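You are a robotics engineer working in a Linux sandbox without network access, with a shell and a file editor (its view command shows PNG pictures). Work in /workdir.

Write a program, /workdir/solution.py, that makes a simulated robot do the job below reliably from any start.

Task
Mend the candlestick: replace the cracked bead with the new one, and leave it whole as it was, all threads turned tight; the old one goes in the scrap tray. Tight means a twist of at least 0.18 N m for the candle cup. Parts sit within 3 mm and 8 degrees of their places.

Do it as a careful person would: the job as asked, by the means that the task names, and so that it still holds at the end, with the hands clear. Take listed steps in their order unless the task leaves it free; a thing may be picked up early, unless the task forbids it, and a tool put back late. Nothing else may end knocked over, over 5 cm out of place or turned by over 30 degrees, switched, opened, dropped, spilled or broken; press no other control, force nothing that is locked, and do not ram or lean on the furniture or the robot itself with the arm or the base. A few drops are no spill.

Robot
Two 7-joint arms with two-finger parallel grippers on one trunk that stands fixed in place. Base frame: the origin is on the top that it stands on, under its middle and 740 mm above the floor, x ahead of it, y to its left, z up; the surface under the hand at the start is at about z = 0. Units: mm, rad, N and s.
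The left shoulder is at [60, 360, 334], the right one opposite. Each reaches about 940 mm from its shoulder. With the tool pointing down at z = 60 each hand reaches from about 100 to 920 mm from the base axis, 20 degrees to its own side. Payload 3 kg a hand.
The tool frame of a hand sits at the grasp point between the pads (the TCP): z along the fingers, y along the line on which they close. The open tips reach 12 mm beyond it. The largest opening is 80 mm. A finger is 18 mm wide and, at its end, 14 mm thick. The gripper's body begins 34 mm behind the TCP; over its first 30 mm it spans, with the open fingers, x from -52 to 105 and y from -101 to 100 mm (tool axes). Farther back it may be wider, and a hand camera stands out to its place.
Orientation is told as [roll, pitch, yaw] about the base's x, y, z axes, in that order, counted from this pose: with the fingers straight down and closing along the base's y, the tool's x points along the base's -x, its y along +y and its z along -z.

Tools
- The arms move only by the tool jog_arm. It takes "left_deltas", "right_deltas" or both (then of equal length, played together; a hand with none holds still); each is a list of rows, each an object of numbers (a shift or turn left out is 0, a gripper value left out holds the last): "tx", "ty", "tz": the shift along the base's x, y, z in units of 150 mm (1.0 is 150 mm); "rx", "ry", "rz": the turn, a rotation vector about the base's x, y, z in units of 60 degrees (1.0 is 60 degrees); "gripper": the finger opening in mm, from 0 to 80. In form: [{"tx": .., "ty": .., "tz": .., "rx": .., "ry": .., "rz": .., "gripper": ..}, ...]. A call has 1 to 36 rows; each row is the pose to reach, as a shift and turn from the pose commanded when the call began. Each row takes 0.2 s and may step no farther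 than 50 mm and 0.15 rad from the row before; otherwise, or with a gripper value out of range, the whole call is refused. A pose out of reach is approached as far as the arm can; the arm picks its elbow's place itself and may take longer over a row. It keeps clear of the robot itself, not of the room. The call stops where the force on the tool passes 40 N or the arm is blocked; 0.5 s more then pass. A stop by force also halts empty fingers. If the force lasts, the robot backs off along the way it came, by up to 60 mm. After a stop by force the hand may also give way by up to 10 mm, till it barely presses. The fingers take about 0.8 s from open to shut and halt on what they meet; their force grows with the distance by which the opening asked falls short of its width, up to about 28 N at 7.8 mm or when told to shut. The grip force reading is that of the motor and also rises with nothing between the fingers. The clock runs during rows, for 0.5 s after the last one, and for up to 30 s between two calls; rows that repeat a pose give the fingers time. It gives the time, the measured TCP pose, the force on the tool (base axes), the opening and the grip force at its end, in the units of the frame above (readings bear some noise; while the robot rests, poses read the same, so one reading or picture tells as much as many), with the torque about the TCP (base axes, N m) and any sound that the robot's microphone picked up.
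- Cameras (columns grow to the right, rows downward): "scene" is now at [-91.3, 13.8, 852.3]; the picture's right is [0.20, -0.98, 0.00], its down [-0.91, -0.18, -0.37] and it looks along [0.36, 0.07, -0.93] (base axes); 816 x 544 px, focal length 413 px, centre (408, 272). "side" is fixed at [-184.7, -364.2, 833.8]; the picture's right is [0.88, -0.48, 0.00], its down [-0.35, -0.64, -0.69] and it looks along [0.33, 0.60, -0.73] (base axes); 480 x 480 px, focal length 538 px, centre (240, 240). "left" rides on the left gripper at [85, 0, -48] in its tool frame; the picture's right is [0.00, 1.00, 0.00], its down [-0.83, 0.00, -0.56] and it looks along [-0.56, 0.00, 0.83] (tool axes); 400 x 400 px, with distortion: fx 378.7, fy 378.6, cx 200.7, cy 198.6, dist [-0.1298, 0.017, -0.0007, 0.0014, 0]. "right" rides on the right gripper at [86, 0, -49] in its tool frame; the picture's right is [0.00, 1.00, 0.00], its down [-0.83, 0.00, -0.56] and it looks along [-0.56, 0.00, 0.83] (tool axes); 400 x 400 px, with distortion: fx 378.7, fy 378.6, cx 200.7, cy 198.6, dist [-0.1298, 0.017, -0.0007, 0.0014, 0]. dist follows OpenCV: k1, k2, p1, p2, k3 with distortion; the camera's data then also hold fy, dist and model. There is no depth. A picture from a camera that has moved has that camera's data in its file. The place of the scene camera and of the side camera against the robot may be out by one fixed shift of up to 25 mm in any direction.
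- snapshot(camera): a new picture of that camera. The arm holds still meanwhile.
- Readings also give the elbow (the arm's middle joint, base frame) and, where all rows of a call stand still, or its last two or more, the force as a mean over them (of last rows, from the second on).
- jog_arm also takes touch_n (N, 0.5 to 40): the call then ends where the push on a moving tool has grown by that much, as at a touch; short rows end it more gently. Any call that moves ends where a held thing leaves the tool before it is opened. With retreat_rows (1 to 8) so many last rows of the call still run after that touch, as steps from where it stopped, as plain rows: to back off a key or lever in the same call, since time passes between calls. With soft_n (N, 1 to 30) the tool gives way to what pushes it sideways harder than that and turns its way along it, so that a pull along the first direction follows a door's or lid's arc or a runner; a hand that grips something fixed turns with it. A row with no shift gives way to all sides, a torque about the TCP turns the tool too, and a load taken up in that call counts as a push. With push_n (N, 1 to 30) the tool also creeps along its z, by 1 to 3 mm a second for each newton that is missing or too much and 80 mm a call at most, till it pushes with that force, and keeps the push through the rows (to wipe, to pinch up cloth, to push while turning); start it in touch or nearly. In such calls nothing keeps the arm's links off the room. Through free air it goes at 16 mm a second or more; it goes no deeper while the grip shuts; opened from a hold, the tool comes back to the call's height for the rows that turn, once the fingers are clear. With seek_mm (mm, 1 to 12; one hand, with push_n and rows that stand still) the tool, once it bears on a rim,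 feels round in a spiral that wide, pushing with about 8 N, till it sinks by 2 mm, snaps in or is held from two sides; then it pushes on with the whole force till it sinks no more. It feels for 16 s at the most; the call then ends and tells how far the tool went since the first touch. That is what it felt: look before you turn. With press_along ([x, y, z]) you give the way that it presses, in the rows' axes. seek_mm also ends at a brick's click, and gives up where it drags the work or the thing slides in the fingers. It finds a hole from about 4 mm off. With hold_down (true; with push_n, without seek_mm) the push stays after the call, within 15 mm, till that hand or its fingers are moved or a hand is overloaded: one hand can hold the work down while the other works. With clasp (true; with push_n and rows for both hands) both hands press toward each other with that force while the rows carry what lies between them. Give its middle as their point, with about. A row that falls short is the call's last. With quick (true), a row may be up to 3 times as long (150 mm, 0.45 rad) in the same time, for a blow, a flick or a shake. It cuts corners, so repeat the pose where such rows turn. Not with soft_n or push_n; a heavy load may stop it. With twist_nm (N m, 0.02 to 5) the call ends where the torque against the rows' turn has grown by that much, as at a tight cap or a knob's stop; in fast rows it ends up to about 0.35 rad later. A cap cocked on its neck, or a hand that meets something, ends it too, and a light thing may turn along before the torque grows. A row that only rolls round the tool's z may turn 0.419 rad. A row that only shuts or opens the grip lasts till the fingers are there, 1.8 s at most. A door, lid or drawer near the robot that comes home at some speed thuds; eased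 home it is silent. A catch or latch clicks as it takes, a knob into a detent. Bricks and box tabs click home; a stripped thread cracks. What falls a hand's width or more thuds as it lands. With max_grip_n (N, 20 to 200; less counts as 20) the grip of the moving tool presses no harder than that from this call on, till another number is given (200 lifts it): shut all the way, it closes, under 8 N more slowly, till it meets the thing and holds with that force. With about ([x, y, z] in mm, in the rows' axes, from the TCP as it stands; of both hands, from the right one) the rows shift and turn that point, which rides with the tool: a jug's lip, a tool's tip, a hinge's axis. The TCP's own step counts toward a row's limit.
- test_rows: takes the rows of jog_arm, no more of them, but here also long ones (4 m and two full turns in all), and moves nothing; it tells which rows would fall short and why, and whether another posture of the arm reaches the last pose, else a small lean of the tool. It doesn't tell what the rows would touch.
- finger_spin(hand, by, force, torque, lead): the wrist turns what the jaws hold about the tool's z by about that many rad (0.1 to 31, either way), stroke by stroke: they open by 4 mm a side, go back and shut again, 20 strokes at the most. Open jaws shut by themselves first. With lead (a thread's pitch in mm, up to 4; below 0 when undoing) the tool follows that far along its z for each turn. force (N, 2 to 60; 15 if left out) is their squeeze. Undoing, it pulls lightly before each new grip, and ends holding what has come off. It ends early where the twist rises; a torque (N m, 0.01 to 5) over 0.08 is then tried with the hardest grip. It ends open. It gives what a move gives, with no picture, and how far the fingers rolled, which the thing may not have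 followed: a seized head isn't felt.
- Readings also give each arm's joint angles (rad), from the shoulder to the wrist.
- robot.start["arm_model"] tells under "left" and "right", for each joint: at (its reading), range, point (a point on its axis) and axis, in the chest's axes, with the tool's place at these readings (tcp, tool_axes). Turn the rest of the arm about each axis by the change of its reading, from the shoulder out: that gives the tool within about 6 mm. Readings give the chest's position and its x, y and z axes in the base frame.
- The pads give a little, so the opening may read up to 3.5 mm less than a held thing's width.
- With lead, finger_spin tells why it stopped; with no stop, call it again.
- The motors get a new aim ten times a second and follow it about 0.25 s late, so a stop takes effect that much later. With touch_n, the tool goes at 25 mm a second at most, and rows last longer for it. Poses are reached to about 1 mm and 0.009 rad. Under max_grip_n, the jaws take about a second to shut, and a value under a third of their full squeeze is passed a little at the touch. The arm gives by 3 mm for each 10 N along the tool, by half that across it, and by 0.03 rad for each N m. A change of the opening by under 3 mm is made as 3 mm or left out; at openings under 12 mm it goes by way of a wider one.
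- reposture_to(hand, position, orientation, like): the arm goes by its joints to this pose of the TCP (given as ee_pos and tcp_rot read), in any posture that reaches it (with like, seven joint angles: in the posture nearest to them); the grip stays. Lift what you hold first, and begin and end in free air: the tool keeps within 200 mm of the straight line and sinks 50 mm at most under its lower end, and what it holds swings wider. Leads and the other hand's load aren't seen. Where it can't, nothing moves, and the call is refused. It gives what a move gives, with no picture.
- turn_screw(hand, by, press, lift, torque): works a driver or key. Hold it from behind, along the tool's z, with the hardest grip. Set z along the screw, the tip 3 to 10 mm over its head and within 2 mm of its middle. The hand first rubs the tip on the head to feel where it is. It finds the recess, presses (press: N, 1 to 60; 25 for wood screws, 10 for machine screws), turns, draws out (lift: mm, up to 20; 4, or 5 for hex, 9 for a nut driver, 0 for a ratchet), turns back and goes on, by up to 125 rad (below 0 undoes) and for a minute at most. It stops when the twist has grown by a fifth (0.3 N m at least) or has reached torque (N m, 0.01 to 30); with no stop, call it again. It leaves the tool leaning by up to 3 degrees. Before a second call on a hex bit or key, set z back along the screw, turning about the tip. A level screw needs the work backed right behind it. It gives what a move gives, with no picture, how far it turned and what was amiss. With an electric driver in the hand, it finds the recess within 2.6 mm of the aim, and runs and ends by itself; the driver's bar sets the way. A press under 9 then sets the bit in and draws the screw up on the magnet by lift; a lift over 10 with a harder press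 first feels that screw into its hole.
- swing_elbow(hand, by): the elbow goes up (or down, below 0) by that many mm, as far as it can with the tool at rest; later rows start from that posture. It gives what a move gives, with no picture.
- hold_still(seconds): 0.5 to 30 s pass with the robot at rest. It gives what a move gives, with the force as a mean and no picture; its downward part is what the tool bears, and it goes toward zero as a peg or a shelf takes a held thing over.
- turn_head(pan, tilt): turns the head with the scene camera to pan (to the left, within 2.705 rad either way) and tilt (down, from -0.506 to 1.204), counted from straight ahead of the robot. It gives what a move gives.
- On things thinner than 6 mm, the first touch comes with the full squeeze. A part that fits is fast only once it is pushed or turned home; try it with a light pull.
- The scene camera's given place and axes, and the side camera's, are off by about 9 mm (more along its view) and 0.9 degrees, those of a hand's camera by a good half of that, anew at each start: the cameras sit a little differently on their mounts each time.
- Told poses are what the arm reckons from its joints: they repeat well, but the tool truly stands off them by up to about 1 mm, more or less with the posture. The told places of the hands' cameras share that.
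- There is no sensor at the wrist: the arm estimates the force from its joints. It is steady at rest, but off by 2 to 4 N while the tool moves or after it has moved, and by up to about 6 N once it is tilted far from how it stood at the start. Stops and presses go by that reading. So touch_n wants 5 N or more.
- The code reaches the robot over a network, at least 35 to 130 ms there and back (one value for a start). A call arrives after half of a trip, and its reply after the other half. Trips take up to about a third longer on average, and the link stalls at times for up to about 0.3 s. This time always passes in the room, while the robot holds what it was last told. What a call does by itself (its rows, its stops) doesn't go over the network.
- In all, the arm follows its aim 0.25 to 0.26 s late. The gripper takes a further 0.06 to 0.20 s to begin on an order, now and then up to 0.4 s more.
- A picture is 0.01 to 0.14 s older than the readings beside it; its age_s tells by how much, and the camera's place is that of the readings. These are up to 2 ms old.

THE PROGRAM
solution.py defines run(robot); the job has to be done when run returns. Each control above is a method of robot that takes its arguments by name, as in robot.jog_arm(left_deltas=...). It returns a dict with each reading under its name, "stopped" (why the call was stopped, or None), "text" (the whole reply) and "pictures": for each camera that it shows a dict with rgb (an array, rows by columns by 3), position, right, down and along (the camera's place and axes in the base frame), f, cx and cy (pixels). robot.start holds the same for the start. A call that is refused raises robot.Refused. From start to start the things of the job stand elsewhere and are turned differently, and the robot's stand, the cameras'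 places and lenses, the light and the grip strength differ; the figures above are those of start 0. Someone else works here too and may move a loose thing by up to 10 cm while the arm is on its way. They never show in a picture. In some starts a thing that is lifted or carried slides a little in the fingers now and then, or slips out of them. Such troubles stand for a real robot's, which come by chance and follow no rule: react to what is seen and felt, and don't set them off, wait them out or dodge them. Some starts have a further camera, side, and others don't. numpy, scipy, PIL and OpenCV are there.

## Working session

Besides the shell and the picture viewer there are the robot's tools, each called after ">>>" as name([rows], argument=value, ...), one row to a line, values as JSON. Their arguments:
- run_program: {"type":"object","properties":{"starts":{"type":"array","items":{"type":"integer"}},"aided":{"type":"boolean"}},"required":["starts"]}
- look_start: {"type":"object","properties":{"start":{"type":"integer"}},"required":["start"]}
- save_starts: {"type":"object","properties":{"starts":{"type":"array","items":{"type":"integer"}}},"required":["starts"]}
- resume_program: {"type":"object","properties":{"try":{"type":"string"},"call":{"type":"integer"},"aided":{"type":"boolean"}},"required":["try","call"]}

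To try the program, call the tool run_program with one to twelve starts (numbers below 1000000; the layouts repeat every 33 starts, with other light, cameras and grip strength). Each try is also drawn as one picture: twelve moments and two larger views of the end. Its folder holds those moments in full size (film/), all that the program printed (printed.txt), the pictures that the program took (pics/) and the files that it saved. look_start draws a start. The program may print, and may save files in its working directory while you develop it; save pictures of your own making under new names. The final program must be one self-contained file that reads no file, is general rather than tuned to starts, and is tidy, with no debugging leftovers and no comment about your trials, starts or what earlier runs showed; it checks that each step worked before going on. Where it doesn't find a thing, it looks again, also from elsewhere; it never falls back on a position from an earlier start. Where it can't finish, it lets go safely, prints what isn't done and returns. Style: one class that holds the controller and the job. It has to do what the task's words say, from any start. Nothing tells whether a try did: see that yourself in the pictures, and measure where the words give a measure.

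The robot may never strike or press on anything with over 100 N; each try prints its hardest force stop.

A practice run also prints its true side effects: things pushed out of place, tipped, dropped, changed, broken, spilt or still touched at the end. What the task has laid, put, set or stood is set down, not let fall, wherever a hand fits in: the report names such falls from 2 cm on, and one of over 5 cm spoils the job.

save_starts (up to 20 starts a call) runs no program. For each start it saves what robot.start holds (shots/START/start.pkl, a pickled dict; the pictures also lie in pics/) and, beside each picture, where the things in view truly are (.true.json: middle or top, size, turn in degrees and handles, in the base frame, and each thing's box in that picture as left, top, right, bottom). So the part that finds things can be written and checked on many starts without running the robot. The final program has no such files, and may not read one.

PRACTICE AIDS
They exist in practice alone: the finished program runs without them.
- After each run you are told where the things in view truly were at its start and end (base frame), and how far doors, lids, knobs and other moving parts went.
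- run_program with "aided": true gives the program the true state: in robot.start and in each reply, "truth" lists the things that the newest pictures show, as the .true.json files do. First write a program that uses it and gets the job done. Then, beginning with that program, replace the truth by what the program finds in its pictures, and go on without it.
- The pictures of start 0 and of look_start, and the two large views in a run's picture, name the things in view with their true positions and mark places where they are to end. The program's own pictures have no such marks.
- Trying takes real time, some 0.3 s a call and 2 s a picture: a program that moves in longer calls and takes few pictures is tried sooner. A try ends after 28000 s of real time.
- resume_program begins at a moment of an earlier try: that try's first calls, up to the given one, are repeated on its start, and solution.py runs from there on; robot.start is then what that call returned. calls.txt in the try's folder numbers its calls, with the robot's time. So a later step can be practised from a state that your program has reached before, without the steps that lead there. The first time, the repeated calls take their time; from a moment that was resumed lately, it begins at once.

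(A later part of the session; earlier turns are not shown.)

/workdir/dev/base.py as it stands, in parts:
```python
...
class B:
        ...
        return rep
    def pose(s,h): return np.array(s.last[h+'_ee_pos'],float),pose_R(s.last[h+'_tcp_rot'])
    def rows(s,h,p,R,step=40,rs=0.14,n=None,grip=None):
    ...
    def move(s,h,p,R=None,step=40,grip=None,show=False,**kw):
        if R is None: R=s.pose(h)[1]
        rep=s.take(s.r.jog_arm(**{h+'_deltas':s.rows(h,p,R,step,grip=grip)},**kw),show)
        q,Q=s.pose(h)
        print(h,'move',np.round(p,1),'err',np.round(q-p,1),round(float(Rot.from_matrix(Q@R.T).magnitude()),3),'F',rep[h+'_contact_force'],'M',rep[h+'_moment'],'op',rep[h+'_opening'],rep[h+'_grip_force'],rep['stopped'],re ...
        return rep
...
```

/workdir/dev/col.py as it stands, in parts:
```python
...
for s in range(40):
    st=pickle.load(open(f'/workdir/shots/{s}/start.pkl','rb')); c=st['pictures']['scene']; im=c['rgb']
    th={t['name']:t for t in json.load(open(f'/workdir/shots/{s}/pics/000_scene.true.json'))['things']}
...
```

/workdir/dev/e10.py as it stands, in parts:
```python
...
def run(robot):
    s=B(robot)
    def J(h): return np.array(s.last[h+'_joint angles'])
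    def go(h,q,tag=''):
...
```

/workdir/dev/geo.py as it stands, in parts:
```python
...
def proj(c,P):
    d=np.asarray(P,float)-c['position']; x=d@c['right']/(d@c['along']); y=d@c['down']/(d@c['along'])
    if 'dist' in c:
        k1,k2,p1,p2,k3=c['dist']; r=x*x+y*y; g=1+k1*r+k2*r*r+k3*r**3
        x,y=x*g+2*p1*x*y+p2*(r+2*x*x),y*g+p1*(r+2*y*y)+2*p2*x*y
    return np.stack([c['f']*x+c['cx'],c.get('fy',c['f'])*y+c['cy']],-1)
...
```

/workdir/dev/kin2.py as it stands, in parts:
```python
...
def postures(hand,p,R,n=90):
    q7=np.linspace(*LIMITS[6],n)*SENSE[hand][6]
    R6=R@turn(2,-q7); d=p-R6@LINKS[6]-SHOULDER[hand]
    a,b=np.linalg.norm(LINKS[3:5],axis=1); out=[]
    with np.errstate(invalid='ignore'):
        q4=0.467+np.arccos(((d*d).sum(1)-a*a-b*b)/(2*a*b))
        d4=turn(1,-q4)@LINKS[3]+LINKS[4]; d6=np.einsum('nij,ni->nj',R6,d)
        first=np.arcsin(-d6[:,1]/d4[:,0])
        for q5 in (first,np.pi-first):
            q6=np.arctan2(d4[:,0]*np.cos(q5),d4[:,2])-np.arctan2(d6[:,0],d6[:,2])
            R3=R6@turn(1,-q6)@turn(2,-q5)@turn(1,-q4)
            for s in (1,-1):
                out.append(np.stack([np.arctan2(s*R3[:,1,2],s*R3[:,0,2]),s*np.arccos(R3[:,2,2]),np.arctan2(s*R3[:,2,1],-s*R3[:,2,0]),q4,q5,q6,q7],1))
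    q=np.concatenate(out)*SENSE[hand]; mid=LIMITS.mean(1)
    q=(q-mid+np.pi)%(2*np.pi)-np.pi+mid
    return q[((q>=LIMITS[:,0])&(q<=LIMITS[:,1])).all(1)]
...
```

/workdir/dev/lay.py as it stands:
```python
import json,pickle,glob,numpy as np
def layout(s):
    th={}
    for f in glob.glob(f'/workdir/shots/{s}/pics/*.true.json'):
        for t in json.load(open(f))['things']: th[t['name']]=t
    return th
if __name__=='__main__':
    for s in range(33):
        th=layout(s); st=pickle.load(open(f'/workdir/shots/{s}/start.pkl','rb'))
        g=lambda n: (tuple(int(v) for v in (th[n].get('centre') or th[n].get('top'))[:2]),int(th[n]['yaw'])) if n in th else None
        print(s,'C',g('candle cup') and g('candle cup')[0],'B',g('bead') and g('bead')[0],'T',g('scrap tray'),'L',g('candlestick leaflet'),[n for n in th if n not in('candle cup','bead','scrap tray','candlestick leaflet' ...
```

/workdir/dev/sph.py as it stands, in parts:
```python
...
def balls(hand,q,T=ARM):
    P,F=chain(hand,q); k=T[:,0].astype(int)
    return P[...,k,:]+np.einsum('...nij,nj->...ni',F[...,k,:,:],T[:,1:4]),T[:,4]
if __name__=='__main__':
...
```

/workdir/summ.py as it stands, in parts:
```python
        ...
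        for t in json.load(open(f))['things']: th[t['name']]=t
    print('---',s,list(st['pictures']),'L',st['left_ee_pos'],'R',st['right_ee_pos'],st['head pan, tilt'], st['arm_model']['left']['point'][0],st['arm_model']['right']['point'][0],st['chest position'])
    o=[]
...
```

View /workdir/view/m.png

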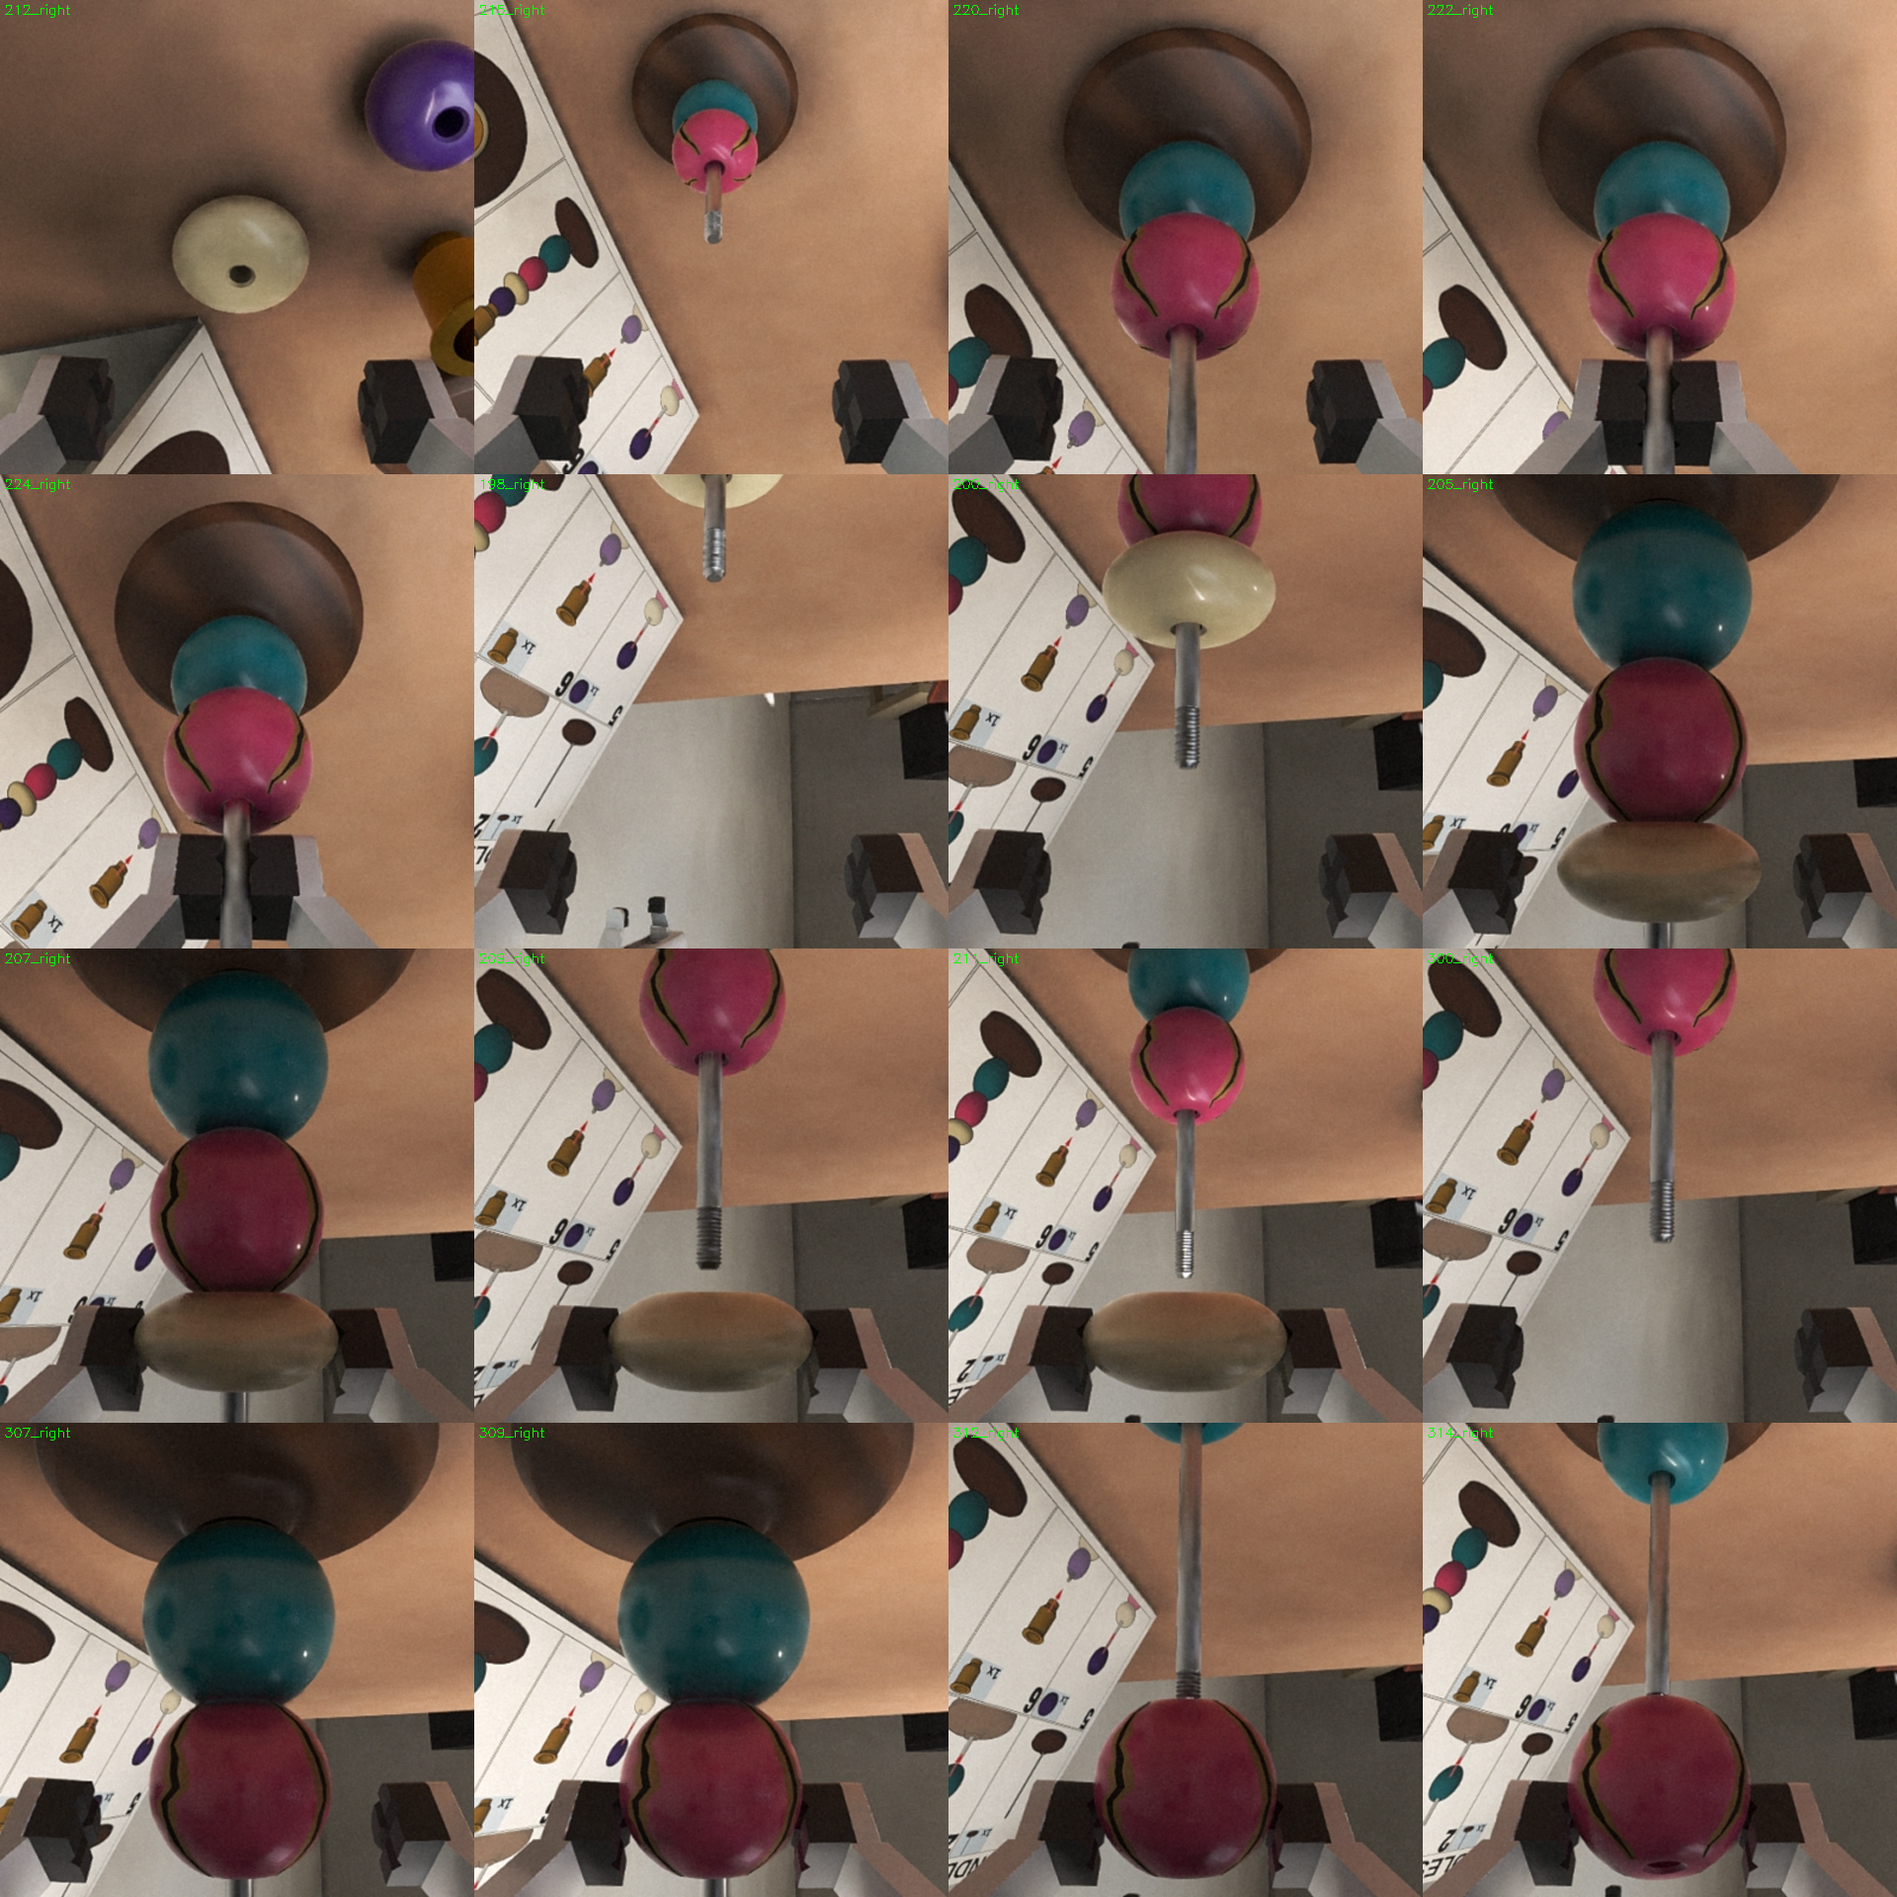

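```bash
mkdir -p /workdir/src; cd /workdir; cat > src/a_head.py <<'E'
"""Mend the candlestick: swap its cracked bead for the new one and screw the cup tight again.

Lengths are in mm and angles in rad, in the robot's base frame unless said otherwise.
"""
import math

import cv2
import numpy as np
from scipy.optimize import least_squares
from scipy.spatial.distance import cdist
from scipy.spatial.transform import Rotation

HANDS = ("right", "left")
UP = np.array([0.0, 0.0, 1.0])
DOWN = np.diag([-1.0, 1.0, -1.0])

# The arms: joints turn about z and y in turn, each a link's offset from the one before.
SHOULDER = {"left": np.array([60.0, 360, 334]), "right": np.array([60.0, -360, 334])}
SENSE = {"left": np.array([-1.0, 1, -1, 1, -1, 1, -1]), "right": np.ones(7)}
LINKS = np.array([[0, 0, 0], [0, 0, 0], [0, 0, 0], [82.5, 0, 316], [-82.5, 0, 384], [0, 0, 0], [-88, 0, 207]])
EFFORT = np.array([1.0, 1.5, 1.0, 1.5, 0.6, 0.6, 0.35])

# Balls that cover an arm (link, x, y, z, radius) and a hand (x, y, z, radius in the tool frame).
ARM = np.array([
    (0, 0, -75, 0, 58), (0, 0, -30, -40, 60), (1, 0, 75, 0, 58), (1, 0, 30, 50, 60), (1, 0, 0, 130, 58),
    (1, 0, 0, 200, 58), (2, 0, 0, 250, 55), (2, 45, 30, 290, 55), (2, 82, 55, 316, 56),
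    (3, 0, -55, 0, 56), (3, -45, -30, 35, 55), (3, -82, 0, 75, 57), (4, 0, 0, -240, 57), (4, 0, 35, -185, 50),
    (4, 0, 75, -135, 38), (4, 0, 85, -90, 38), (4, 0, 88, -50, 40), (4, 0, 82, 0, 50), (4, 0, 30, 0, 50),
    (5, 0, 0, 0, 48), (5, -45, 0, 0, 48), (5, -88, 0, -32, 50), (5, -88, 0, 20, 46), (6, 0, 0, -137, 46)])
PALM = np.array(
    [(0, y, -50, 17) for y in (-86, -58, -29, 0, 29, 58, 86)] + [(0, y, -80, 21) for y in (-81, -41, 0, 41, 81)]
    + [(0, 0, -105, 32), (-40, 0, -58, 16), (-40, 0, -76, 16), (42, 0, -85, 9), (60, 0, -77, 9)]
    + [(x, 0, z, 14) for x in (82, 96) for z in (-52, -69)], float)
FINGER = np.array([(0, 7, 3, 9), (0, 9, -11, 12), (0, 12, -25, 14)], float)

# Upright prisms (x, y, yaw, half length, half width, rounding, foot, top): the robot's stand and
# mast, and the bounds of the room that the arms keep to.
FIXED = np.array(
    [(0, 0, 0, 0, 0, 55, 0, 50), (0, 0, 0, 0, 0, 40, 50, 95), (-21, 0, 0, 93, 21, 6, 92, 118),
     (1640, 0, 0, 1000, 2000, 0, 0, 2000), (-1290, 0, 0, 1000, 2000, 0, 0, 2000), (-1110, 0, 0, 1000, 2000, 0, 0, 290)]
    + [prism for side in (-1, 1) for prism in (
        (19, 360 * side, 0, 83, 65, 30, 0, 25), (25, 360 * side, 0, 45, 15, 62, 0, 140),
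        (60, 360 * side, 0, 0, 0, 62, 0, 270), (0, 1520 * side, 0, 2000, 1000, 0, 0, 220))])
MAST = np.array([(-8 - 152 * t, 0, 110 + 740 * t, 24) for t in np.linspace(0, 1, 24)] + [(-140, 0, 860, 110)])

# The parts: radius, height, height of the middle on the whole candlestick, width where the
# fingers take it, how far above the middle they do, and the lean of the tool that it needs.
PARTS = {
    "large": dict(radius=23, height=42, seat=51, width=46, above=0, lean=0.7),
    "cracked": dict(radius=20, height=36, seat=90, width=40, above=0, lean=0.7),
    "new": dict(radius=20, height=36, seat=90, width=40, above=0, lean=0.7),
    "flat": dict(radius=22, height=19, seat=117.5, width=44, above=0, lean=0.7),
    "small": dict(radius=17, height=26, seat=140, width=34, above=0, lean=0.0),
    "cup": dict(radius=18, height=40, seat=173, width=30, above=6, lean=0.0),
}
ROD_TOP = 162
TRAY = (60, 50, 24, 4)
LEAFLET = (210, 96, 265)
BACK_OFF = 60

E
cat > src/b_plan.py <<'E'

class Mender:
    """Holds the controller (kinematics, planning, moves, vision) and the job."""

    def __init__(self, robot):
        self.robot = robot
        self.now = robot.start
        self.limits = np.array(robot.start["arm_model"]["right"]["range"])
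        self.rng = np.random.default_rng(0)
        self.main = None
        self.stick = None
        self.stack = ["large", "cracked", "flat", "small", "cup"]
        self.loose = {}
        self.held = {}
        self.tray = None
        self.leaflet = None

    # ------------------------------------------------------------------ kinematics

    @staticmethod
    def spin(axis, angle):
        """Rotation matrices about the x, y or z axis (0, 1, 2) for any array of angles."""
        angle = np.asarray(angle, float)
        turn = np.zeros(angle.shape + (3, 3))
        i, j = (axis + 1) % 3, (axis + 2) % 3
        turn[..., axis, axis] = 1
        turn[..., i, i] = turn[..., j, j] = np.cos(angle)
        turn[..., j, i] = np.sin(angle)
        turn[..., i, j] = -np.sin(angle)
        return turn

    def aim(self, yaw, lean):
        """The tool's axes with the fingers down, leant so that the camera rises, then turned."""
        return self.spin(2, yaw) @ self.spin(1, lean) @ DOWN

    def chain(self, hand, joints):
        """Places and axes of an arm's seven links; the last is the tool."""
        joints = np.asarray(joints, float) * SENSE[hand]
        turn = np.broadcast_to(np.eye(3), joints.shape[:-1] + (3, 3))
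        place, places, turns = SHOULDER[hand], [], []
        for k in range(7):
            place = place + turn @ LINKS[k]
            turn = turn @ self.spin(1 if k % 2 else 2, joints[..., k])
            places.append(place)
            turns.append(turn)
        return np.stack(places, -2), np.stack(turns, -3)

    def slack(self, joints):
        """How far the postures are from the nearest joint limit."""
        return np.minimum(joints - self.limits[:, 0], self.limits[:, 1] - joints).min(-1)

    def postures(self, hand, place, turn):
        """Postures that reach a pose, one for each of many angles of the last joint."""
        q7 = np.linspace(*self.limits[6], 72) * SENSE[hand][6]
        wrist = turn @ self.spin(2, -q7)
        span = place - wrist @ LINKS[6] - SHOULDER[hand]
        upper, fore = np.linalg.norm(LINKS[3:5], axis=1)
        straight = math.atan2(LINKS[3, 0], LINKS[3, 2]) - math.atan2(LINKS[4, 0], LINKS[4, 2])
        found = []
        with np.errstate(invalid="ignore", divide="ignore"):
            q4 = straight + np.arccos(((span ** 2).sum(1) - upper ** 2 - fore ** 2) / (2 * upper * fore))
            in_fore = self.spin(1, -q4) @ LINKS[3] + LINKS[4]
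            in_wrist = np.einsum("nij,ni->nj", wrist, span)
            roll = np.arcsin(-in_wrist[:, 1] / in_fore[:, 0])
            for q5 in (roll, np.pi - roll):
                q6 = np.arctan2(in_fore[:, 0] * np.cos(q5), in_fore[:, 2]) - np.arctan2(in_wrist[:, 0], in_wrist[:, 2])
                arm = wrist @ self.spin(1, -q6) @ self.spin(2, -q5) @ self.spin(1, -q4)
                for s in (1, -1):
                    q1, q3 = np.arctan2(s * arm[:, 1, 2], s * arm[:, 0, 2]), np.arctan2(s * arm[:, 2, 1], -s * arm[:, 2, 0])
                    found.append(np.stack([q1, s * np.arccos(arm[:, 2, 2]), q3, q4, q5, q6, q7], 1))
        middle = self.limits.mean(1)
        found = (np.concatenate(found) * SENSE[hand] - middle + np.pi) % (2 * np.pi) - np.pi + middle
        return found[self.slack(found) > 0]

    def follow(self, hand, joints, place, turn):
        """The postures in which short straight moves to these poses end."""
        for _ in range(2):
            places, turns = self.chain(hand, joints)
            axes = np.stack([turns[..., k, :, 1 if k % 2 else 2] for k in range(7)], -2) * SENSE[hand][:, None]
            rates = np.concatenate([np.cross(axes, places[..., 6:, :] - places) / 300, axes], -1)
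            twist = np.cross(turns[..., 6, :, :], turn, axis=-2).sum(-1) / 2
            error = np.concatenate([(place - places[..., 6, :]) / 300, twist], -1)
            square = np.swapaxes(rates, -1, -2) @ rates + 1e-5 * np.eye(6)
            joints = joints + (rates @ np.linalg.solve(square, error[..., None]))[..., 0]
        return joints

    # ------------------------------------------------------------------ room around the arms

    def obstacles(self, hand, spare=None):
        """Prisms and balls that this arm must keep off; spare names a part that it may touch."""
        prisms = list(FIXED)
        if self.stick is not None:
            prisms += [(*self.stick, 0, 0, 0, 52, 0, 22), (*self.stick, 0, 0, 0, 30, 0, 30)]
            if spare not in self.stack:
                prisms.append((*self.stick, 0, 0, 0, 3, 0, ROD_TOP))
                for name in self.stack:
                    part = PARTS[name]
                    prisms.append((*self.stick, 0, 0, 0, part["radius"], 0, part["seat"] + part["height"] / 2))
        for name, (centre, _) in self.loose.items():
            if name != spare:
                prisms.append((*centre[:2], 0, 0, 0, PARTS[name]["radius"] + 2, 0, centre[2] + 20))
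        if self.tray is not None:
            (x, y, yaw), (length, width, height, _) = self.tray, TRAY
            for u, v, a, b in ((length - 2, 0, 2, width), (2 - length, 0, 2, width),
                               (0, width - 2, length, 2), (0, 2 - width, length, 2)):
                prisms.append((*([x, y] + self.spin(2, yaw)[:2, :2] @ [u, v]), yaw, a, b, 0, 0, height))
        if self.leaflet is not None:
            length, depth, height = LEAFLET
            prisms += [(*self.leaflet, length, depth * (1 - t), 10, 0, height * (t + 1 / 8) + 8) for t in np.arange(8) / 8]
        other = HANDS[1 - HANDS.index(hand)]
        places, turns = self.chain(other, self.joints(other))
        balls = [MAST, self.arm_balls(places, turns), self.hand_balls(places[6], turns[6], 80)]
        return np.array(prisms, np.float32), np.concatenate(balls)

    @staticmethod
    def arm_balls(places, turns):
        link = ARM[:, 0]
        centres = places[..., link, :] + np.einsum("...nij,nj->...ni", turns[..., link, :, :], ARM[:, 1:4])
        return np.concatenate([centres, np.broadcast_to(ARM[:, 4:], centres.shape[:-1] + (1,))], -1)

    @staticmethod
    def hand_balls(place, turn, opening, load=0):
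        """Balls that cover the palm, then the fingers, then a held thing of radius load."""
        finger = FINGER + [0, opening / 2, 0, 0]
        local = np.concatenate([PALM, finger, finger * [1, -1, 1, 1], [(0, 0, 0, load)]])
        centres = place[..., None, :] + local[:, :3] @ np.swapaxes(turn, -1, -2)
        return np.concatenate([centres, np.broadcast_to(local[:, 3:], centres.shape[:-1] + (1,))], -1)

    @staticmethod
    def gaps(balls, obstacles):
        """Each ball's distance from the nearest obstacle."""
        prisms, others = obstacles
        x, y, z = (balls[..., k, None].astype(np.float32) for k in range(3))
        x, y, cos, sin = x - prisms[:, 0], y - prisms[:, 1], np.cos(prisms[:, 2]), np.sin(prisms[:, 2])
        side = np.hypot(np.maximum(abs(x * cos + y * sin) - prisms[:, 3], 0),
                        np.maximum(abs(y * cos - x * sin) - prisms[:, 4], 0)) - prisms[:, 5]
        tall = np.maximum(prisms[:, 6] - z, z - prisms[:, 7])
        solid = np.hypot(np.maximum(side, 0), np.maximum(tall, 0)) + np.minimum(np.maximum(side, tall), 0)
        round_ = (cdist(balls[..., :3].reshape(-1, 3), others[:, :3]) - others[:, 3]).min(1)
        return np.minimum(solid.min(-1), round_.reshape(balls.shape[:-1])) - balls[..., 3]

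    def arm_room(self, hand, joints, obstacles):
        """The least distance of the arm's links from the obstacles, the table and each other."""
        places, turns = self.chain(hand, joints)
        arm = self.arm_balls(places, turns)
        palm = self.hand_balls(places[..., 6, :], turns[..., 6, :, :], 80)[..., :len(PALM), :]
        moving = arm[..., 4:, :]
        room = np.minimum(self.gaps(moving, obstacles), moving[..., 2] - moving[..., 3]).min(-1)
        for near, far, give in ((arm[..., :7, :], arm[..., 14:, :], 0), (arm[..., :7, :], palm, 0),
                                (arm[..., 12:18, :], palm[..., [0, 6, 7, 11, 18, 20], :], 15)):
            between = near[..., :, None, :] - far[..., None, :, :]
            apart = np.linalg.norm(between[..., :3], axis=-1) - near[..., :, None, 3] - far[..., None, :, 3]
            room = np.minimum(room, apart.min((-1, -2)) + give)
        return room

    def free_room(self, hand, joints, obstacles):
        """The least room of a travelling arm, its hand and its load."""
        places, turns = self.chain(hand, joints)
        load = PARTS[self.held[hand][0]]["radius"] + 6 if hand in self.held else 0
        balls = self.hand_balls(places[..., 6, :], turns[..., 6, :, :], self.now[hand + "_opening"], load)
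        room = np.minimum(self.gaps(balls, obstacles), balls[..., 2] - balls[..., 3]).min(-1)
        return np.minimum(room, self.arm_room(hand, joints, obstacles))

    # ------------------------------------------------------------------ planning

    def ways(self, hand, places, turns, spare=None, opening=80, extra=0.0, start=None):
        """Rate the ways in which an arm can follow one of several paths of the tool.

        places and turns hold one path to a row, extra a cost for each path. Gives a list of
        (cost, row, first posture), the best first.
        """
        turns = np.broadcast_to(turns, places.shape + (3,))
        obstacles = self.obstacles(hand, spare)
        balls = self.hand_balls(places, turns, opening)[..., :-1, :]
        palm = balls[..., :len(PALM), :]
        room = np.minimum(self.gaps(balls, obstacles).min((1, 2)), (palm[..., 2] - palm[..., 3]).min((1, 2)))
        found = [(row, q) for row in np.flatnonzero(room > 2) for q in self.postures(hand, places[row, 0], turns[row, 0])]
        if not found:
            return []
        rows, first = (np.array(column) for column in zip(*found))
        here = self.joints(hand) if start is None else start
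        cost = (np.broadcast_to(extra, room.shape) + 6 / room.clip(2, 40))[rows]
        cost = cost + 0.5 * np.linalg.norm((first - here) * EFFORT, axis=1) + 0.25 * (first[:, [1, 2, 4]] ** 2).sum(1)
        joints, worst = first, np.zeros(len(rows))
        for k in range(places.shape[1]):
            after = self.follow(hand, joints, places[rows, k], turns[rows, k])
            slack, clear = self.slack(after), self.arm_room(hand, after, obstacles)
            worst = np.maximum(worst, 0.3 / slack.clip(0.01, 0.5) + 40 / clear.clip(1, 70))
            keep = (slack > 0.04) & (clear > 12) & (abs(after - joints)[:, :6].max(1) < 0.35)
            rows, first, cost, joints, worst = rows[keep], first[keep], cost[keep], after[keep], worst[keep]
            if not len(rows):
                return []
        return [(cost[i] + worst[i], rows[i], first[i]) for i in np.argsort(cost + worst)]

    def route(self, hand, goal):
        """Postures that lead in straight lines of the joints, clear of everything, to goal."""
        here, obstacles = self.joints(hand), self.obstacles(hand)
        ends = self.free_room(hand, np.array([here, goal]), obstacles)

        def clear(a, b):
            line = np.linspace(a, b, int(np.linalg.norm((b - a) * EFFORT) / 0.03) + 2)
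            away = np.linalg.norm((line[:, None] - [here, goal]) * EFFORT, axis=2)
            return (self.free_room(hand, line, obstacles) >= (ends - 2 + 50 * away).min(1).clip(None, 25)).all()

        def raised(joints, by):
            places, turns = self.chain(hand, joints)
            for step in range(30, by + 1, 30):
                joints = self.follow(hand, joints, places[6] + step * UP, turns[6])
            return joints.clip(self.limits[:, 0] + 0.03, self.limits[:, 1] - 0.03)

        trees = [[[end]] + [[end, q] for q in (raised(end, by) for by in (60, 120, 180, 270)) if clear(end, q)]
                 for end in (here, goal)]
        pairs = [(a, b) for a in trees[0] for b in trees[1]]
        for attempt in range(150):
            pairs.sort(key=lambda pair: np.linalg.norm(np.diff(pair[0] + pair[1][::-1], axis=0) * EFFORT, axis=1).sum())
            for a, b in pairs:
                if clear(a[-1], b[-1]):
                    return a[1:] + b[::-1]
            side = attempt % 2
            branch = trees[side][self.rng.integers(len(trees[side]))]
            via = branch[-1] + self.rng.uniform(0, 0.7) * ((goal, here)[side] - branch[-1]) + self.rng.normal(0, 0.4, 7)
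            pairs = []
            if self.slack(via) > 0.05 and clear(branch[-1], via):
                trees[side].append(branch + [via])
                pairs = [(branch + [via], far)[::1 - 2 * side] for far in trees[1 - side][-6:]]
        return None

    # ------------------------------------------------------------------ moves

    def joints(self, hand):
        return np.array(self.now[hand + "_joint angles"])

    def pose(self, hand):
        turn = Rotation.from_euler("xyz", self.now[hand + "_tcp_rot"]).as_matrix() @ DOWN
        return np.array(self.now[hand + "_ee_pos"], float), turn

    def jog(self, hand, rows, **limits):
        """Play rows of (shift, turn vector); tells why the call was stopped, if it was."""
        keys = ("tx", "ty", "tz", "rx", "ry", "rz")
        rows = [dict(zip(keys, map(float, (*(shift / 150), *(turn * 3 / math.pi))))) for shift, turn in rows]
        self.now = self.robot.jog_arm(**{hand + "_deltas": rows}, **limits)
        return self.now["stopped"]

    def slide(self, hand, place, turn=None, step=25.0, **limits):
        """Move the tool along a straight line, by step mm a row."""
        here, axes = self.pose(hand)
        twist = np.zeros(3) if turn is None else Rotation.from_matrix(turn @ axes.T).as_rotvec()
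        count = min(36, math.ceil(max(np.linalg.norm(place - here) / step, np.linalg.norm(twist) / 0.12, 1)))
        return self.jog(hand, [((place - here) * t, twist * t) for t in np.arange(1, count + 1) / count], **limits)

    def settle(self, hand, place, turn, within=0.4):
        """Go to a nearby pose and correct what is missing; tells whether it was reached."""
        for _ in range(4):
            here, axes = self.pose(hand)
            if np.linalg.norm(place - here) < within and Rotation.from_matrix(turn @ axes.T).magnitude() < within / 70:
                break
            if self.slide(hand, place, turn):
                return False
        return np.linalg.norm(place - self.pose(hand)[0]) < within + 1

    def grip(self, hand, opening):
        self.now = self.robot.jog_arm(**{hand + "_deltas": [{"gripper": float(opening)}]})
        return self.now[hand + "_opening"]

    def travel(self, hand, goal):
        """Take the arm to a posture; tells whether it got there."""
        for via in self.route(hand, goal) or ():
            here = self.joints(hand)
            count = math.ceil(abs((via - here) * EFFORT).max() / 0.9)
            for joints in np.linspace(here, via, count + 1)[1:]:
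                places, turns = self.chain(hand, joints)
                try:
                    self.now = self.robot.reposture_to(
                        hand=hand, position=places[6].tolist(), like=joints.tolist(),
                        orientation=Rotation.from_matrix(turns[6] @ DOWN).as_euler("xyz").tolist())
                except self.robot.Refused:
                    return False
                if self.now["stopped"]:
                    return False
        return abs(self.joints(hand) - goal).max() < 0.3

    def enter(self, hand, ways):
        """Travel to the start of the best way that can be got to; gives its row, or None."""
        tried = []
        for _, row, joints in ways:
            if len(tried) < 6 and all(abs(joints - other).max() > 0.4 for other in tried):
                if self.travel(hand, joints):
                    return row
                tried.append(joints)
        return None
E
cat > dev/study.py <<'E'
import sys,pickle,time; sys.path.insert(0,'/workdir/dev')
exec(open('/workdir/src/a_head.py').read()+open('/workdir/src/b_plan.py').read())
from lay import layout
class Fake:
    class Refused(Exception): pass
    def __init__(s,n): s.start=pickle.load(open(f'/workdir/shots/{n}/start.pkl','rb'))
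YAWS=np.arange(24)*np.pi/12
def standby(m,hand):
    best=None
    for q1 in (-1.6,-1.2,-.8,-.4,0,.4,.8,1.2,1.6):
        q=np.array([q1,0,-0.45-q1,1.9,0,1.24,-0.4]); P,F=m.chain(hand,q); b=m.arm_balls(P,F)[:4]
        d=(np.linalg.norm(b[:,:2]-m.stick,axis=1)-b[:,3]).min(); c=-min(d,230)+10*abs(q1)
        if best is None or c<best[0]: best=(c,q)
    return best[1]
def line(p,R,up=0):
    z=R[:,:,2]; return np.stack([p-BACK_OFF*z*t for t in (1,.5,0)]+[p+UP*h+0*z for h in np.linspace(0,up,4)[1:] if up],1)
for n in ([int(a) for a in sys.argv[1:]] or range(33)):
    th=layout(n); m=Mender(Fake(n)); m.now=dict(m.now)
    m.stick=np.array(th['candle cup']['centre'][:2]); m.loose={'new':(np.array(th['bead']['centre']),UP)}
    t=th['scrap tray']; m.tray=(*t['top'][:2],math.radians(t['yaw']))
    if 'candlestick leaflet' in th: t=th['candlestick leaflet']; m.leaflet=(*t['centre'][:2],math.radians(t['yaw']))
    for h in HANDS: m.now[h+'_joint angles']=standby(m,h)
    t0=time.time(); out=f'{n:2d} C{m.stick.astype(int)} '
    for h in HANDS:
        f=lambda w:f'{w[0][0]:4.1f}' if w else '  --'
        o=[]
        for span in (np.pi,2.1,1.2):
            k=int(np.ceil(span/.4)); R=m.aim(YAWS[:,None]+np.r_[0,0,np.linspace(0,span,k+1)],0.)
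            P=np.zeros(R.shape[:-1])+[*m.stick,180]; P[:,0,2]+=60; P[:,1,2]+=30
            o.append(f(m.ways(h,P,R,'cup',50)))
        R=m.aim(YAWS,0.); o.append('s'+f(m.ways(h,line(np.array([*m.stick,140]),R,50),R[:,None],'small',55)))
        R=m.aim(YAWS,.7); w=m.ways(h,line(np.array([*m.stick,90]),R,105),R[:,None],'cracked',60); o.append('l'+f(w))
        w=m.ways(h,line(m.loose['new'][0],R),R[:,None],'new',60); o.append('B'+f(w))
        R=m.aim(YAWS[:,None],np.array([-.35,0,.35,.7,.9])).reshape(-1,3,3); w=m.ways(h,line(m.loose['new'][0],R),R[:,None],'new',60); o.append(f(w))
        w=m.ways(h,line(np.array([*m.tray[:2],24]),R),R[:,None],None,52); o.append('T'+f(w))
        out+=f'| {h[0]} '+' '.join(o)
    print(out,round(time.time()-t0,1),flush=True)
E
python3 dev/study.py
```

```text
 0 C[265 124] | r  2.0  2.0  2.0 s 2.0 l 2.6 B 3.4  2.3 T 2.9| l  5.4  5.2  5.1 s 5.0 l 2.4 B 6.4  5.9 T 2.4 2.7
 1 C[189  42] | r  2.4  2.4  2.4 s 2.4 l 2.2 B 5.2  2.9 T 4.9| l  3.8  3.8  3.8 s 4.0 l 2.1 B 2.8  2.3 T 3.2 2.8
 2 C[  53 -144] | r   --   --   -- s  -- l 4.6 B 4.3  4.2 T  --| l  2.6  2.6  2.5 s 2.3 l 2.3 B 3.7  3.0 T 3.1 0.9
 3 C[264 -37] | r  2.8  2.8  2.8 s 2.8 l 2.0 B 3.5  3.4 T 5.1| l  2.2  2.1  2.1 s 2.2 l 2.1 B 2.7  2.5 T 2.9 2.7
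 4 C[184 111] | r  2.1  2.1  2.1 s 2.2 l 2.3 B 5.7  3.3 T 5.4| l  8.6  8.1  7.8 s 8.6 l 2.4 B 3.1  3.0 T 2.9 1.6
 5 C[277 -24] | r  2.5  2.5  2.5 s 2.5 l 2.0 B 2.4  2.2 T 4.5| l  2.2  2.2  2.2 s 2.2 l 2.1 B 3.5  3.3 T 3.2 3.1
 6 C[177 141] | r  2.1  2.1  2.1 s 2.1 l 2.7 B  --  5.0 T 4.2| l   --   --   -- s  -- l 2.8 B  --  8.9 T 2.7 1.3
 7 C[215 126] | r  2.2  2.1  2.1 s 2.1 l 2.4 B  --   -- T 5.3| l  8.3  7.7  7.5 s 8.0 l 2.3 B  --   -- T 2.9 1.5
 8 C[164 241] | r   --  2.8  2.3 s 2.3 l 2.4 B 3.4  3.4 T 2.9| l   --   --   -- s  -- l 7.2 B 3.2  3.2 T 2.4 1.1
 9 C[100 134] | r  3.5  3.5  3.5 s 3.4 l 2.2 B 4.0  3.2 T 5.5| l   --   --   -- s  -- l 3.4 B 2.6  2.6 T 2.9 1.1
10 C[156 127] | r  2.2  2.2  2.2 s 2.3 l 2.7 B 8.4  5.9 T 3.8| l   --   --   -- s  -- l 2.8 B 4.8  4.8 T 2.8 1.3
11 C[237 -67] | r  3.8  3.8  3.8 s 4.0 l 2.0 B 6.5  5.8 T 5.7| l  2.1  2.1  2.1 s 2.1 l 2.1 B  --  2.8 T 2.7 2.5
12 C[169 142] | r  2.1  2.1  2.1 s 2.1 l 2.5 B 3.3  3.0 T 4.4| l   --   --   -- s  -- l 2.8 B 2.4  2.4 T 2.8 1.5
13 C[130 146] | r  2.6  2.6  2.6 s 2.5 l 2.5 B 3.7  2.4 T 5.6| l   --   --   -- s  -- l 3.1 B 2.4  2.4 T 3.0 1.6
14 C[238 -16] | r  2.7  2.7  2.7 s 2.7 l 2.1 B 2.5  2.3 T 5.1| l  2.4  2.4  2.4 s 2.4 l 2.1 B 3.6  3.6 T 3.1 2.6
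15 C[240 -79] | r  4.2  4.1  4.1 s 4.4 l 2.0 B 5.8  3.5 T 2.7| l  2.1  2.1  2.1 s 2.3 l 2.1 B 5.6  3.8 T 5.3 2.0
16 C[ 50 183] | r  4.0  3.8  3.7 s 3.7 l 2.7 B 4.2  2.2 T 2.8| l   --   --   -- s  -- l 5.6 B 3.8  3.7 T 3.1 1.3
17 C[100 157] | r  3.0  3.0  3.0 s 3.0 l 2.3 B 2.3  2.3 T 5.2| l   --   --   -- s  -- l 3.5 B 2.9  2.8 T 2.7 1.3
18 C[ 91 205] | r   --  3.5  2.5 s 2.5 l 2.5 B 2.7  2.2 T 3.9| l   --   --   -- s  -- l 6.9 B 2.7  2.5 T 2.5 1.7
19 C[138  25] | r  3.1  3.1  3.1 s 3.5 l 2.1 B 5.1  5.1 T 3.1| l  3.8  3.8  3.8 s 4.0 l 2.1 B 2.7  2.7 T 8.5 1.8
20 C[122   3] | r  3.5  3.4  3.4 s 3.7 l 2.6 B 3.2  3.0 T 5.6| l  3.4  3.3  3.3 s 3.4 l 3.4 B 6.5  5.8 T 3.8 2.2
21 C[127 133] | r  2.7  2.6  2.6 s 2.7 l 2.3 B 6.7  2.6 T 3.7| l   --   --   -- s  -- l 3.0 B 4.0  2.6 T 2.7 1.8
22 C[204 142] | r  2.1  2.1  2.1 s 2.1 l 2.4 B 2.5  2.2 T 3.2| l   --   --   -- s  -- l 2.4 B 3.7  2.3 T 2.4 2.5
23 C[194 147] | r  2.1  2.0  2.0 s 2.1 l 2.5 B 3.2  2.5 T 6.0| l   --   --   -- s  -- l 2.5 B 2.6  2.2 T 2.6 1.9
24 C[109 109] | r  3.6  3.6  3.6 s 3.5 l 2.2 B  --  2.8 T 4.7| l   --   --   -- s  -- l 3.1 B  --  4.4 T 2.6 1.3Traceback (most recent call last):
  File "/workdir/dev/study.py", line 20, in <module>
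    t=th['scrap tray']; m.tray=(*t['top'][:2],math.radians(t['yaw']))
                                 ~^^^^^^^
KeyError: 'top'
```

```bash
cd /workdir; sed -i "s/m.tray=(\*t\['top'\]\[:2\]/m.tray=(*(t.get('top') or t['centre'])[:2]/" dev/study.py; python3 dev/study.py 25 26 27 28 29 30 31 32
```

```text
25 C[226 109] | r  2.1  2.1  2.1 s 2.1 l 2.3 B  --  4.7 T 2.8| l  5.9  5.7  5.6 s 5.6 l 2.1 B  --  3.2 T 2.6 2.3
26 C[266   6] | r  2.3  2.3  2.3 s 2.4 l 2.1 B 5.9  3.9 T 4.6| l  2.4  2.4  2.4 s 2.5 l 2.1 B 3.3  3.3 T 2.8 2.4
27 C[  18 -173] | r   --   --   -- s  -- l 5.6 B 3.1  3.1 T 2.8| l  2.5  2.5  2.4 s 2.4 l 2.7 B 2.5  2.5 T 3.1 1.4
28 C[257  18] | r  2.3  2.3  2.3 s 2.3 l 2.2 B 4.6  4.6 T 4.1| l  2.6  2.6  2.6 s 2.6 l 2.1 B 2.6  2.5 T 2.5 2.9
29 C[127  44] | r  3.3  3.3  3.3 s 4.0 l 2.1 B 3.0  3.0 T 6.0| l  5.1  4.9  4.7 s 4.6 l 2.4 B 2.6  2.4 T 3.0 2.4
30 C[195 108] | r  2.1  2.1  2.1 s 2.1 l 2.8 B 6.4  6.4 T 3.0| l  7.2  6.9  6.8 s 7.1 l 2.6 B 2.8  2.8 T 2.6 2.1
31 C[ 79 165] | r  3.5  3.5  3.4 s 3.4 l 2.4 B 2.9  2.1 T 4.4| l   --   --   -- s  -- l 4.4 B 3.2  3.0 T 3.0 2.4
32 C[164 113] | r  2.2  2.2  2.2 s 2.3 l 2.2 B 5.0  2.8 T 4.8| l   -- 11.7 10.9 s  -- l 2.5 B 2.5  2.5 T 3.1 1.9
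```

```bash
cd /workdir; cat > dev/col2.py <<'E'
import sys; sys.path.insert(0,'/workdir/dev')
import pickle,numpy as np,cv2,geo,json
W=900; pl=np.full((W,W*2,3),255,np.uint8)
cols={'bead':(180,80,255),'large bead':(160,160,0),'small bead':(160,0,90),'flat bead':(120,200,200),'candle cup':(0,170,230),'scrap tray':(0,0,200),'table':(60,100,150),'candlestick foot':(0,0,0),'leaf':(160,160,160),'floor':(0,200,0)}
def ch(p): p=p.astype(float)+6; return np.stack([np.log(p[...,0]/p[...,1]),np.log(p[...,2]/p[...,1])],-1)
def dot(c,col,o):
    x,y=int(o*W+W/2+c[0]*280),int(W/2-c[1]*280); cv2.circle(pl,(x,y),2,col,-1)
rng=np.random.default_rng(0); tabs=[]
for s in range(40):
    st=pickle.load(open(f'/workdir/shots/{s}/start.pkl','rb'))
    for cam in ('scene','side'):
        if cam not in st['pictures']: continue
        c=st['pictures'][cam]; im=c['rgb']; c={k:(np.array(v) if k in('position','right','down','along') else v) for k,v in c.items()}
        th={t['name']:t for t in json.load(open(f'/workdir/shots/{s}/pics/000_{cam}.true.json'))['things']}
        if 'candlestick foot' not in th or 'candle cup' not in th or 'box' not in th['candle cup']: continue
        t=th['candle cup']; b=t['box']; off=np.array([(b[0]+b[2])/2,(b[1]+b[3])/2])-geo.proj(c,t['centre'])
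        def px(P):
            uv=np.round(geo.proj(c,P)+off-0.5).astype(int); ok=(uv>=0).all(-1)&(uv[:,0]<im.shape[1])&(uv[:,1]<im.shape[0]); return im[uv[ok,1],uv[ok,0]]
        tab=np.median(ch(px(np.c_[rng.uniform(60,210,500),rng.uniform(-200,200,500),np.zeros(500)])),0); tabs.append(tab)
        def put(n,P):
            for v in ch(px(P)): dot(v,cols[n],0); dot(v-tab+[.35,-.28],cols[n],1)
        put('table',np.c_[rng.uniform(60,210,8),rng.uniform(-200,200,8),np.zeros(8)])
        if cam=='scene': put('floor',np.c_[rng.uniform(-300,-200,6),rng.uniform(100,300,6),np.zeros(6)])
        for n,t in th.items():
            if n not in cols: continue
            p=np.array(t.get('centre') or t['top']); d=c['position']-p; a=np.arctan2(d[1],d[0])+rng.uniform(-1.2,1.2,6); r={'bead':13,'large bead':22,'small bead':16,'flat bead':20,'candle cup':15,'scrap tray':30,'candlestick foot':40}[n]
            dz={'bead':14,'large bead':4,'small bead':0,'flat bead':3,'candle cup':8,'scrap tray':0,'candlestick foot':-68}[n]
            put(n,p+np.c_[r*np.cos(a),r*np.sin(a),np.full(6,dz)])
for o in (0,1):
    for g in np.arange(-1.5,1.6,.5):
        cv2.line(pl,(int(o*W+W/2+g*280),0),(int(o*W+W/2+g*280),W),(200,200,200)); cv2.line(pl,(o*W,int(W/2+g*280)),(o*W+W,int(W/2+g*280)),(200,200,200))
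cv2.imwrite('/workdir/view/m.png',pl); tabs=np.array(tabs); print(tabs.mean(0),tabs.std(0),tabs.min(0),tabs.max(0))
E
python3 dev/col2.py
```

```text
[ 0.26450664 -0.22498094] [0.03052248 0.03439903] [ 0.15780809 -0.30873548] [ 0.37037379 -0.12374172]
```

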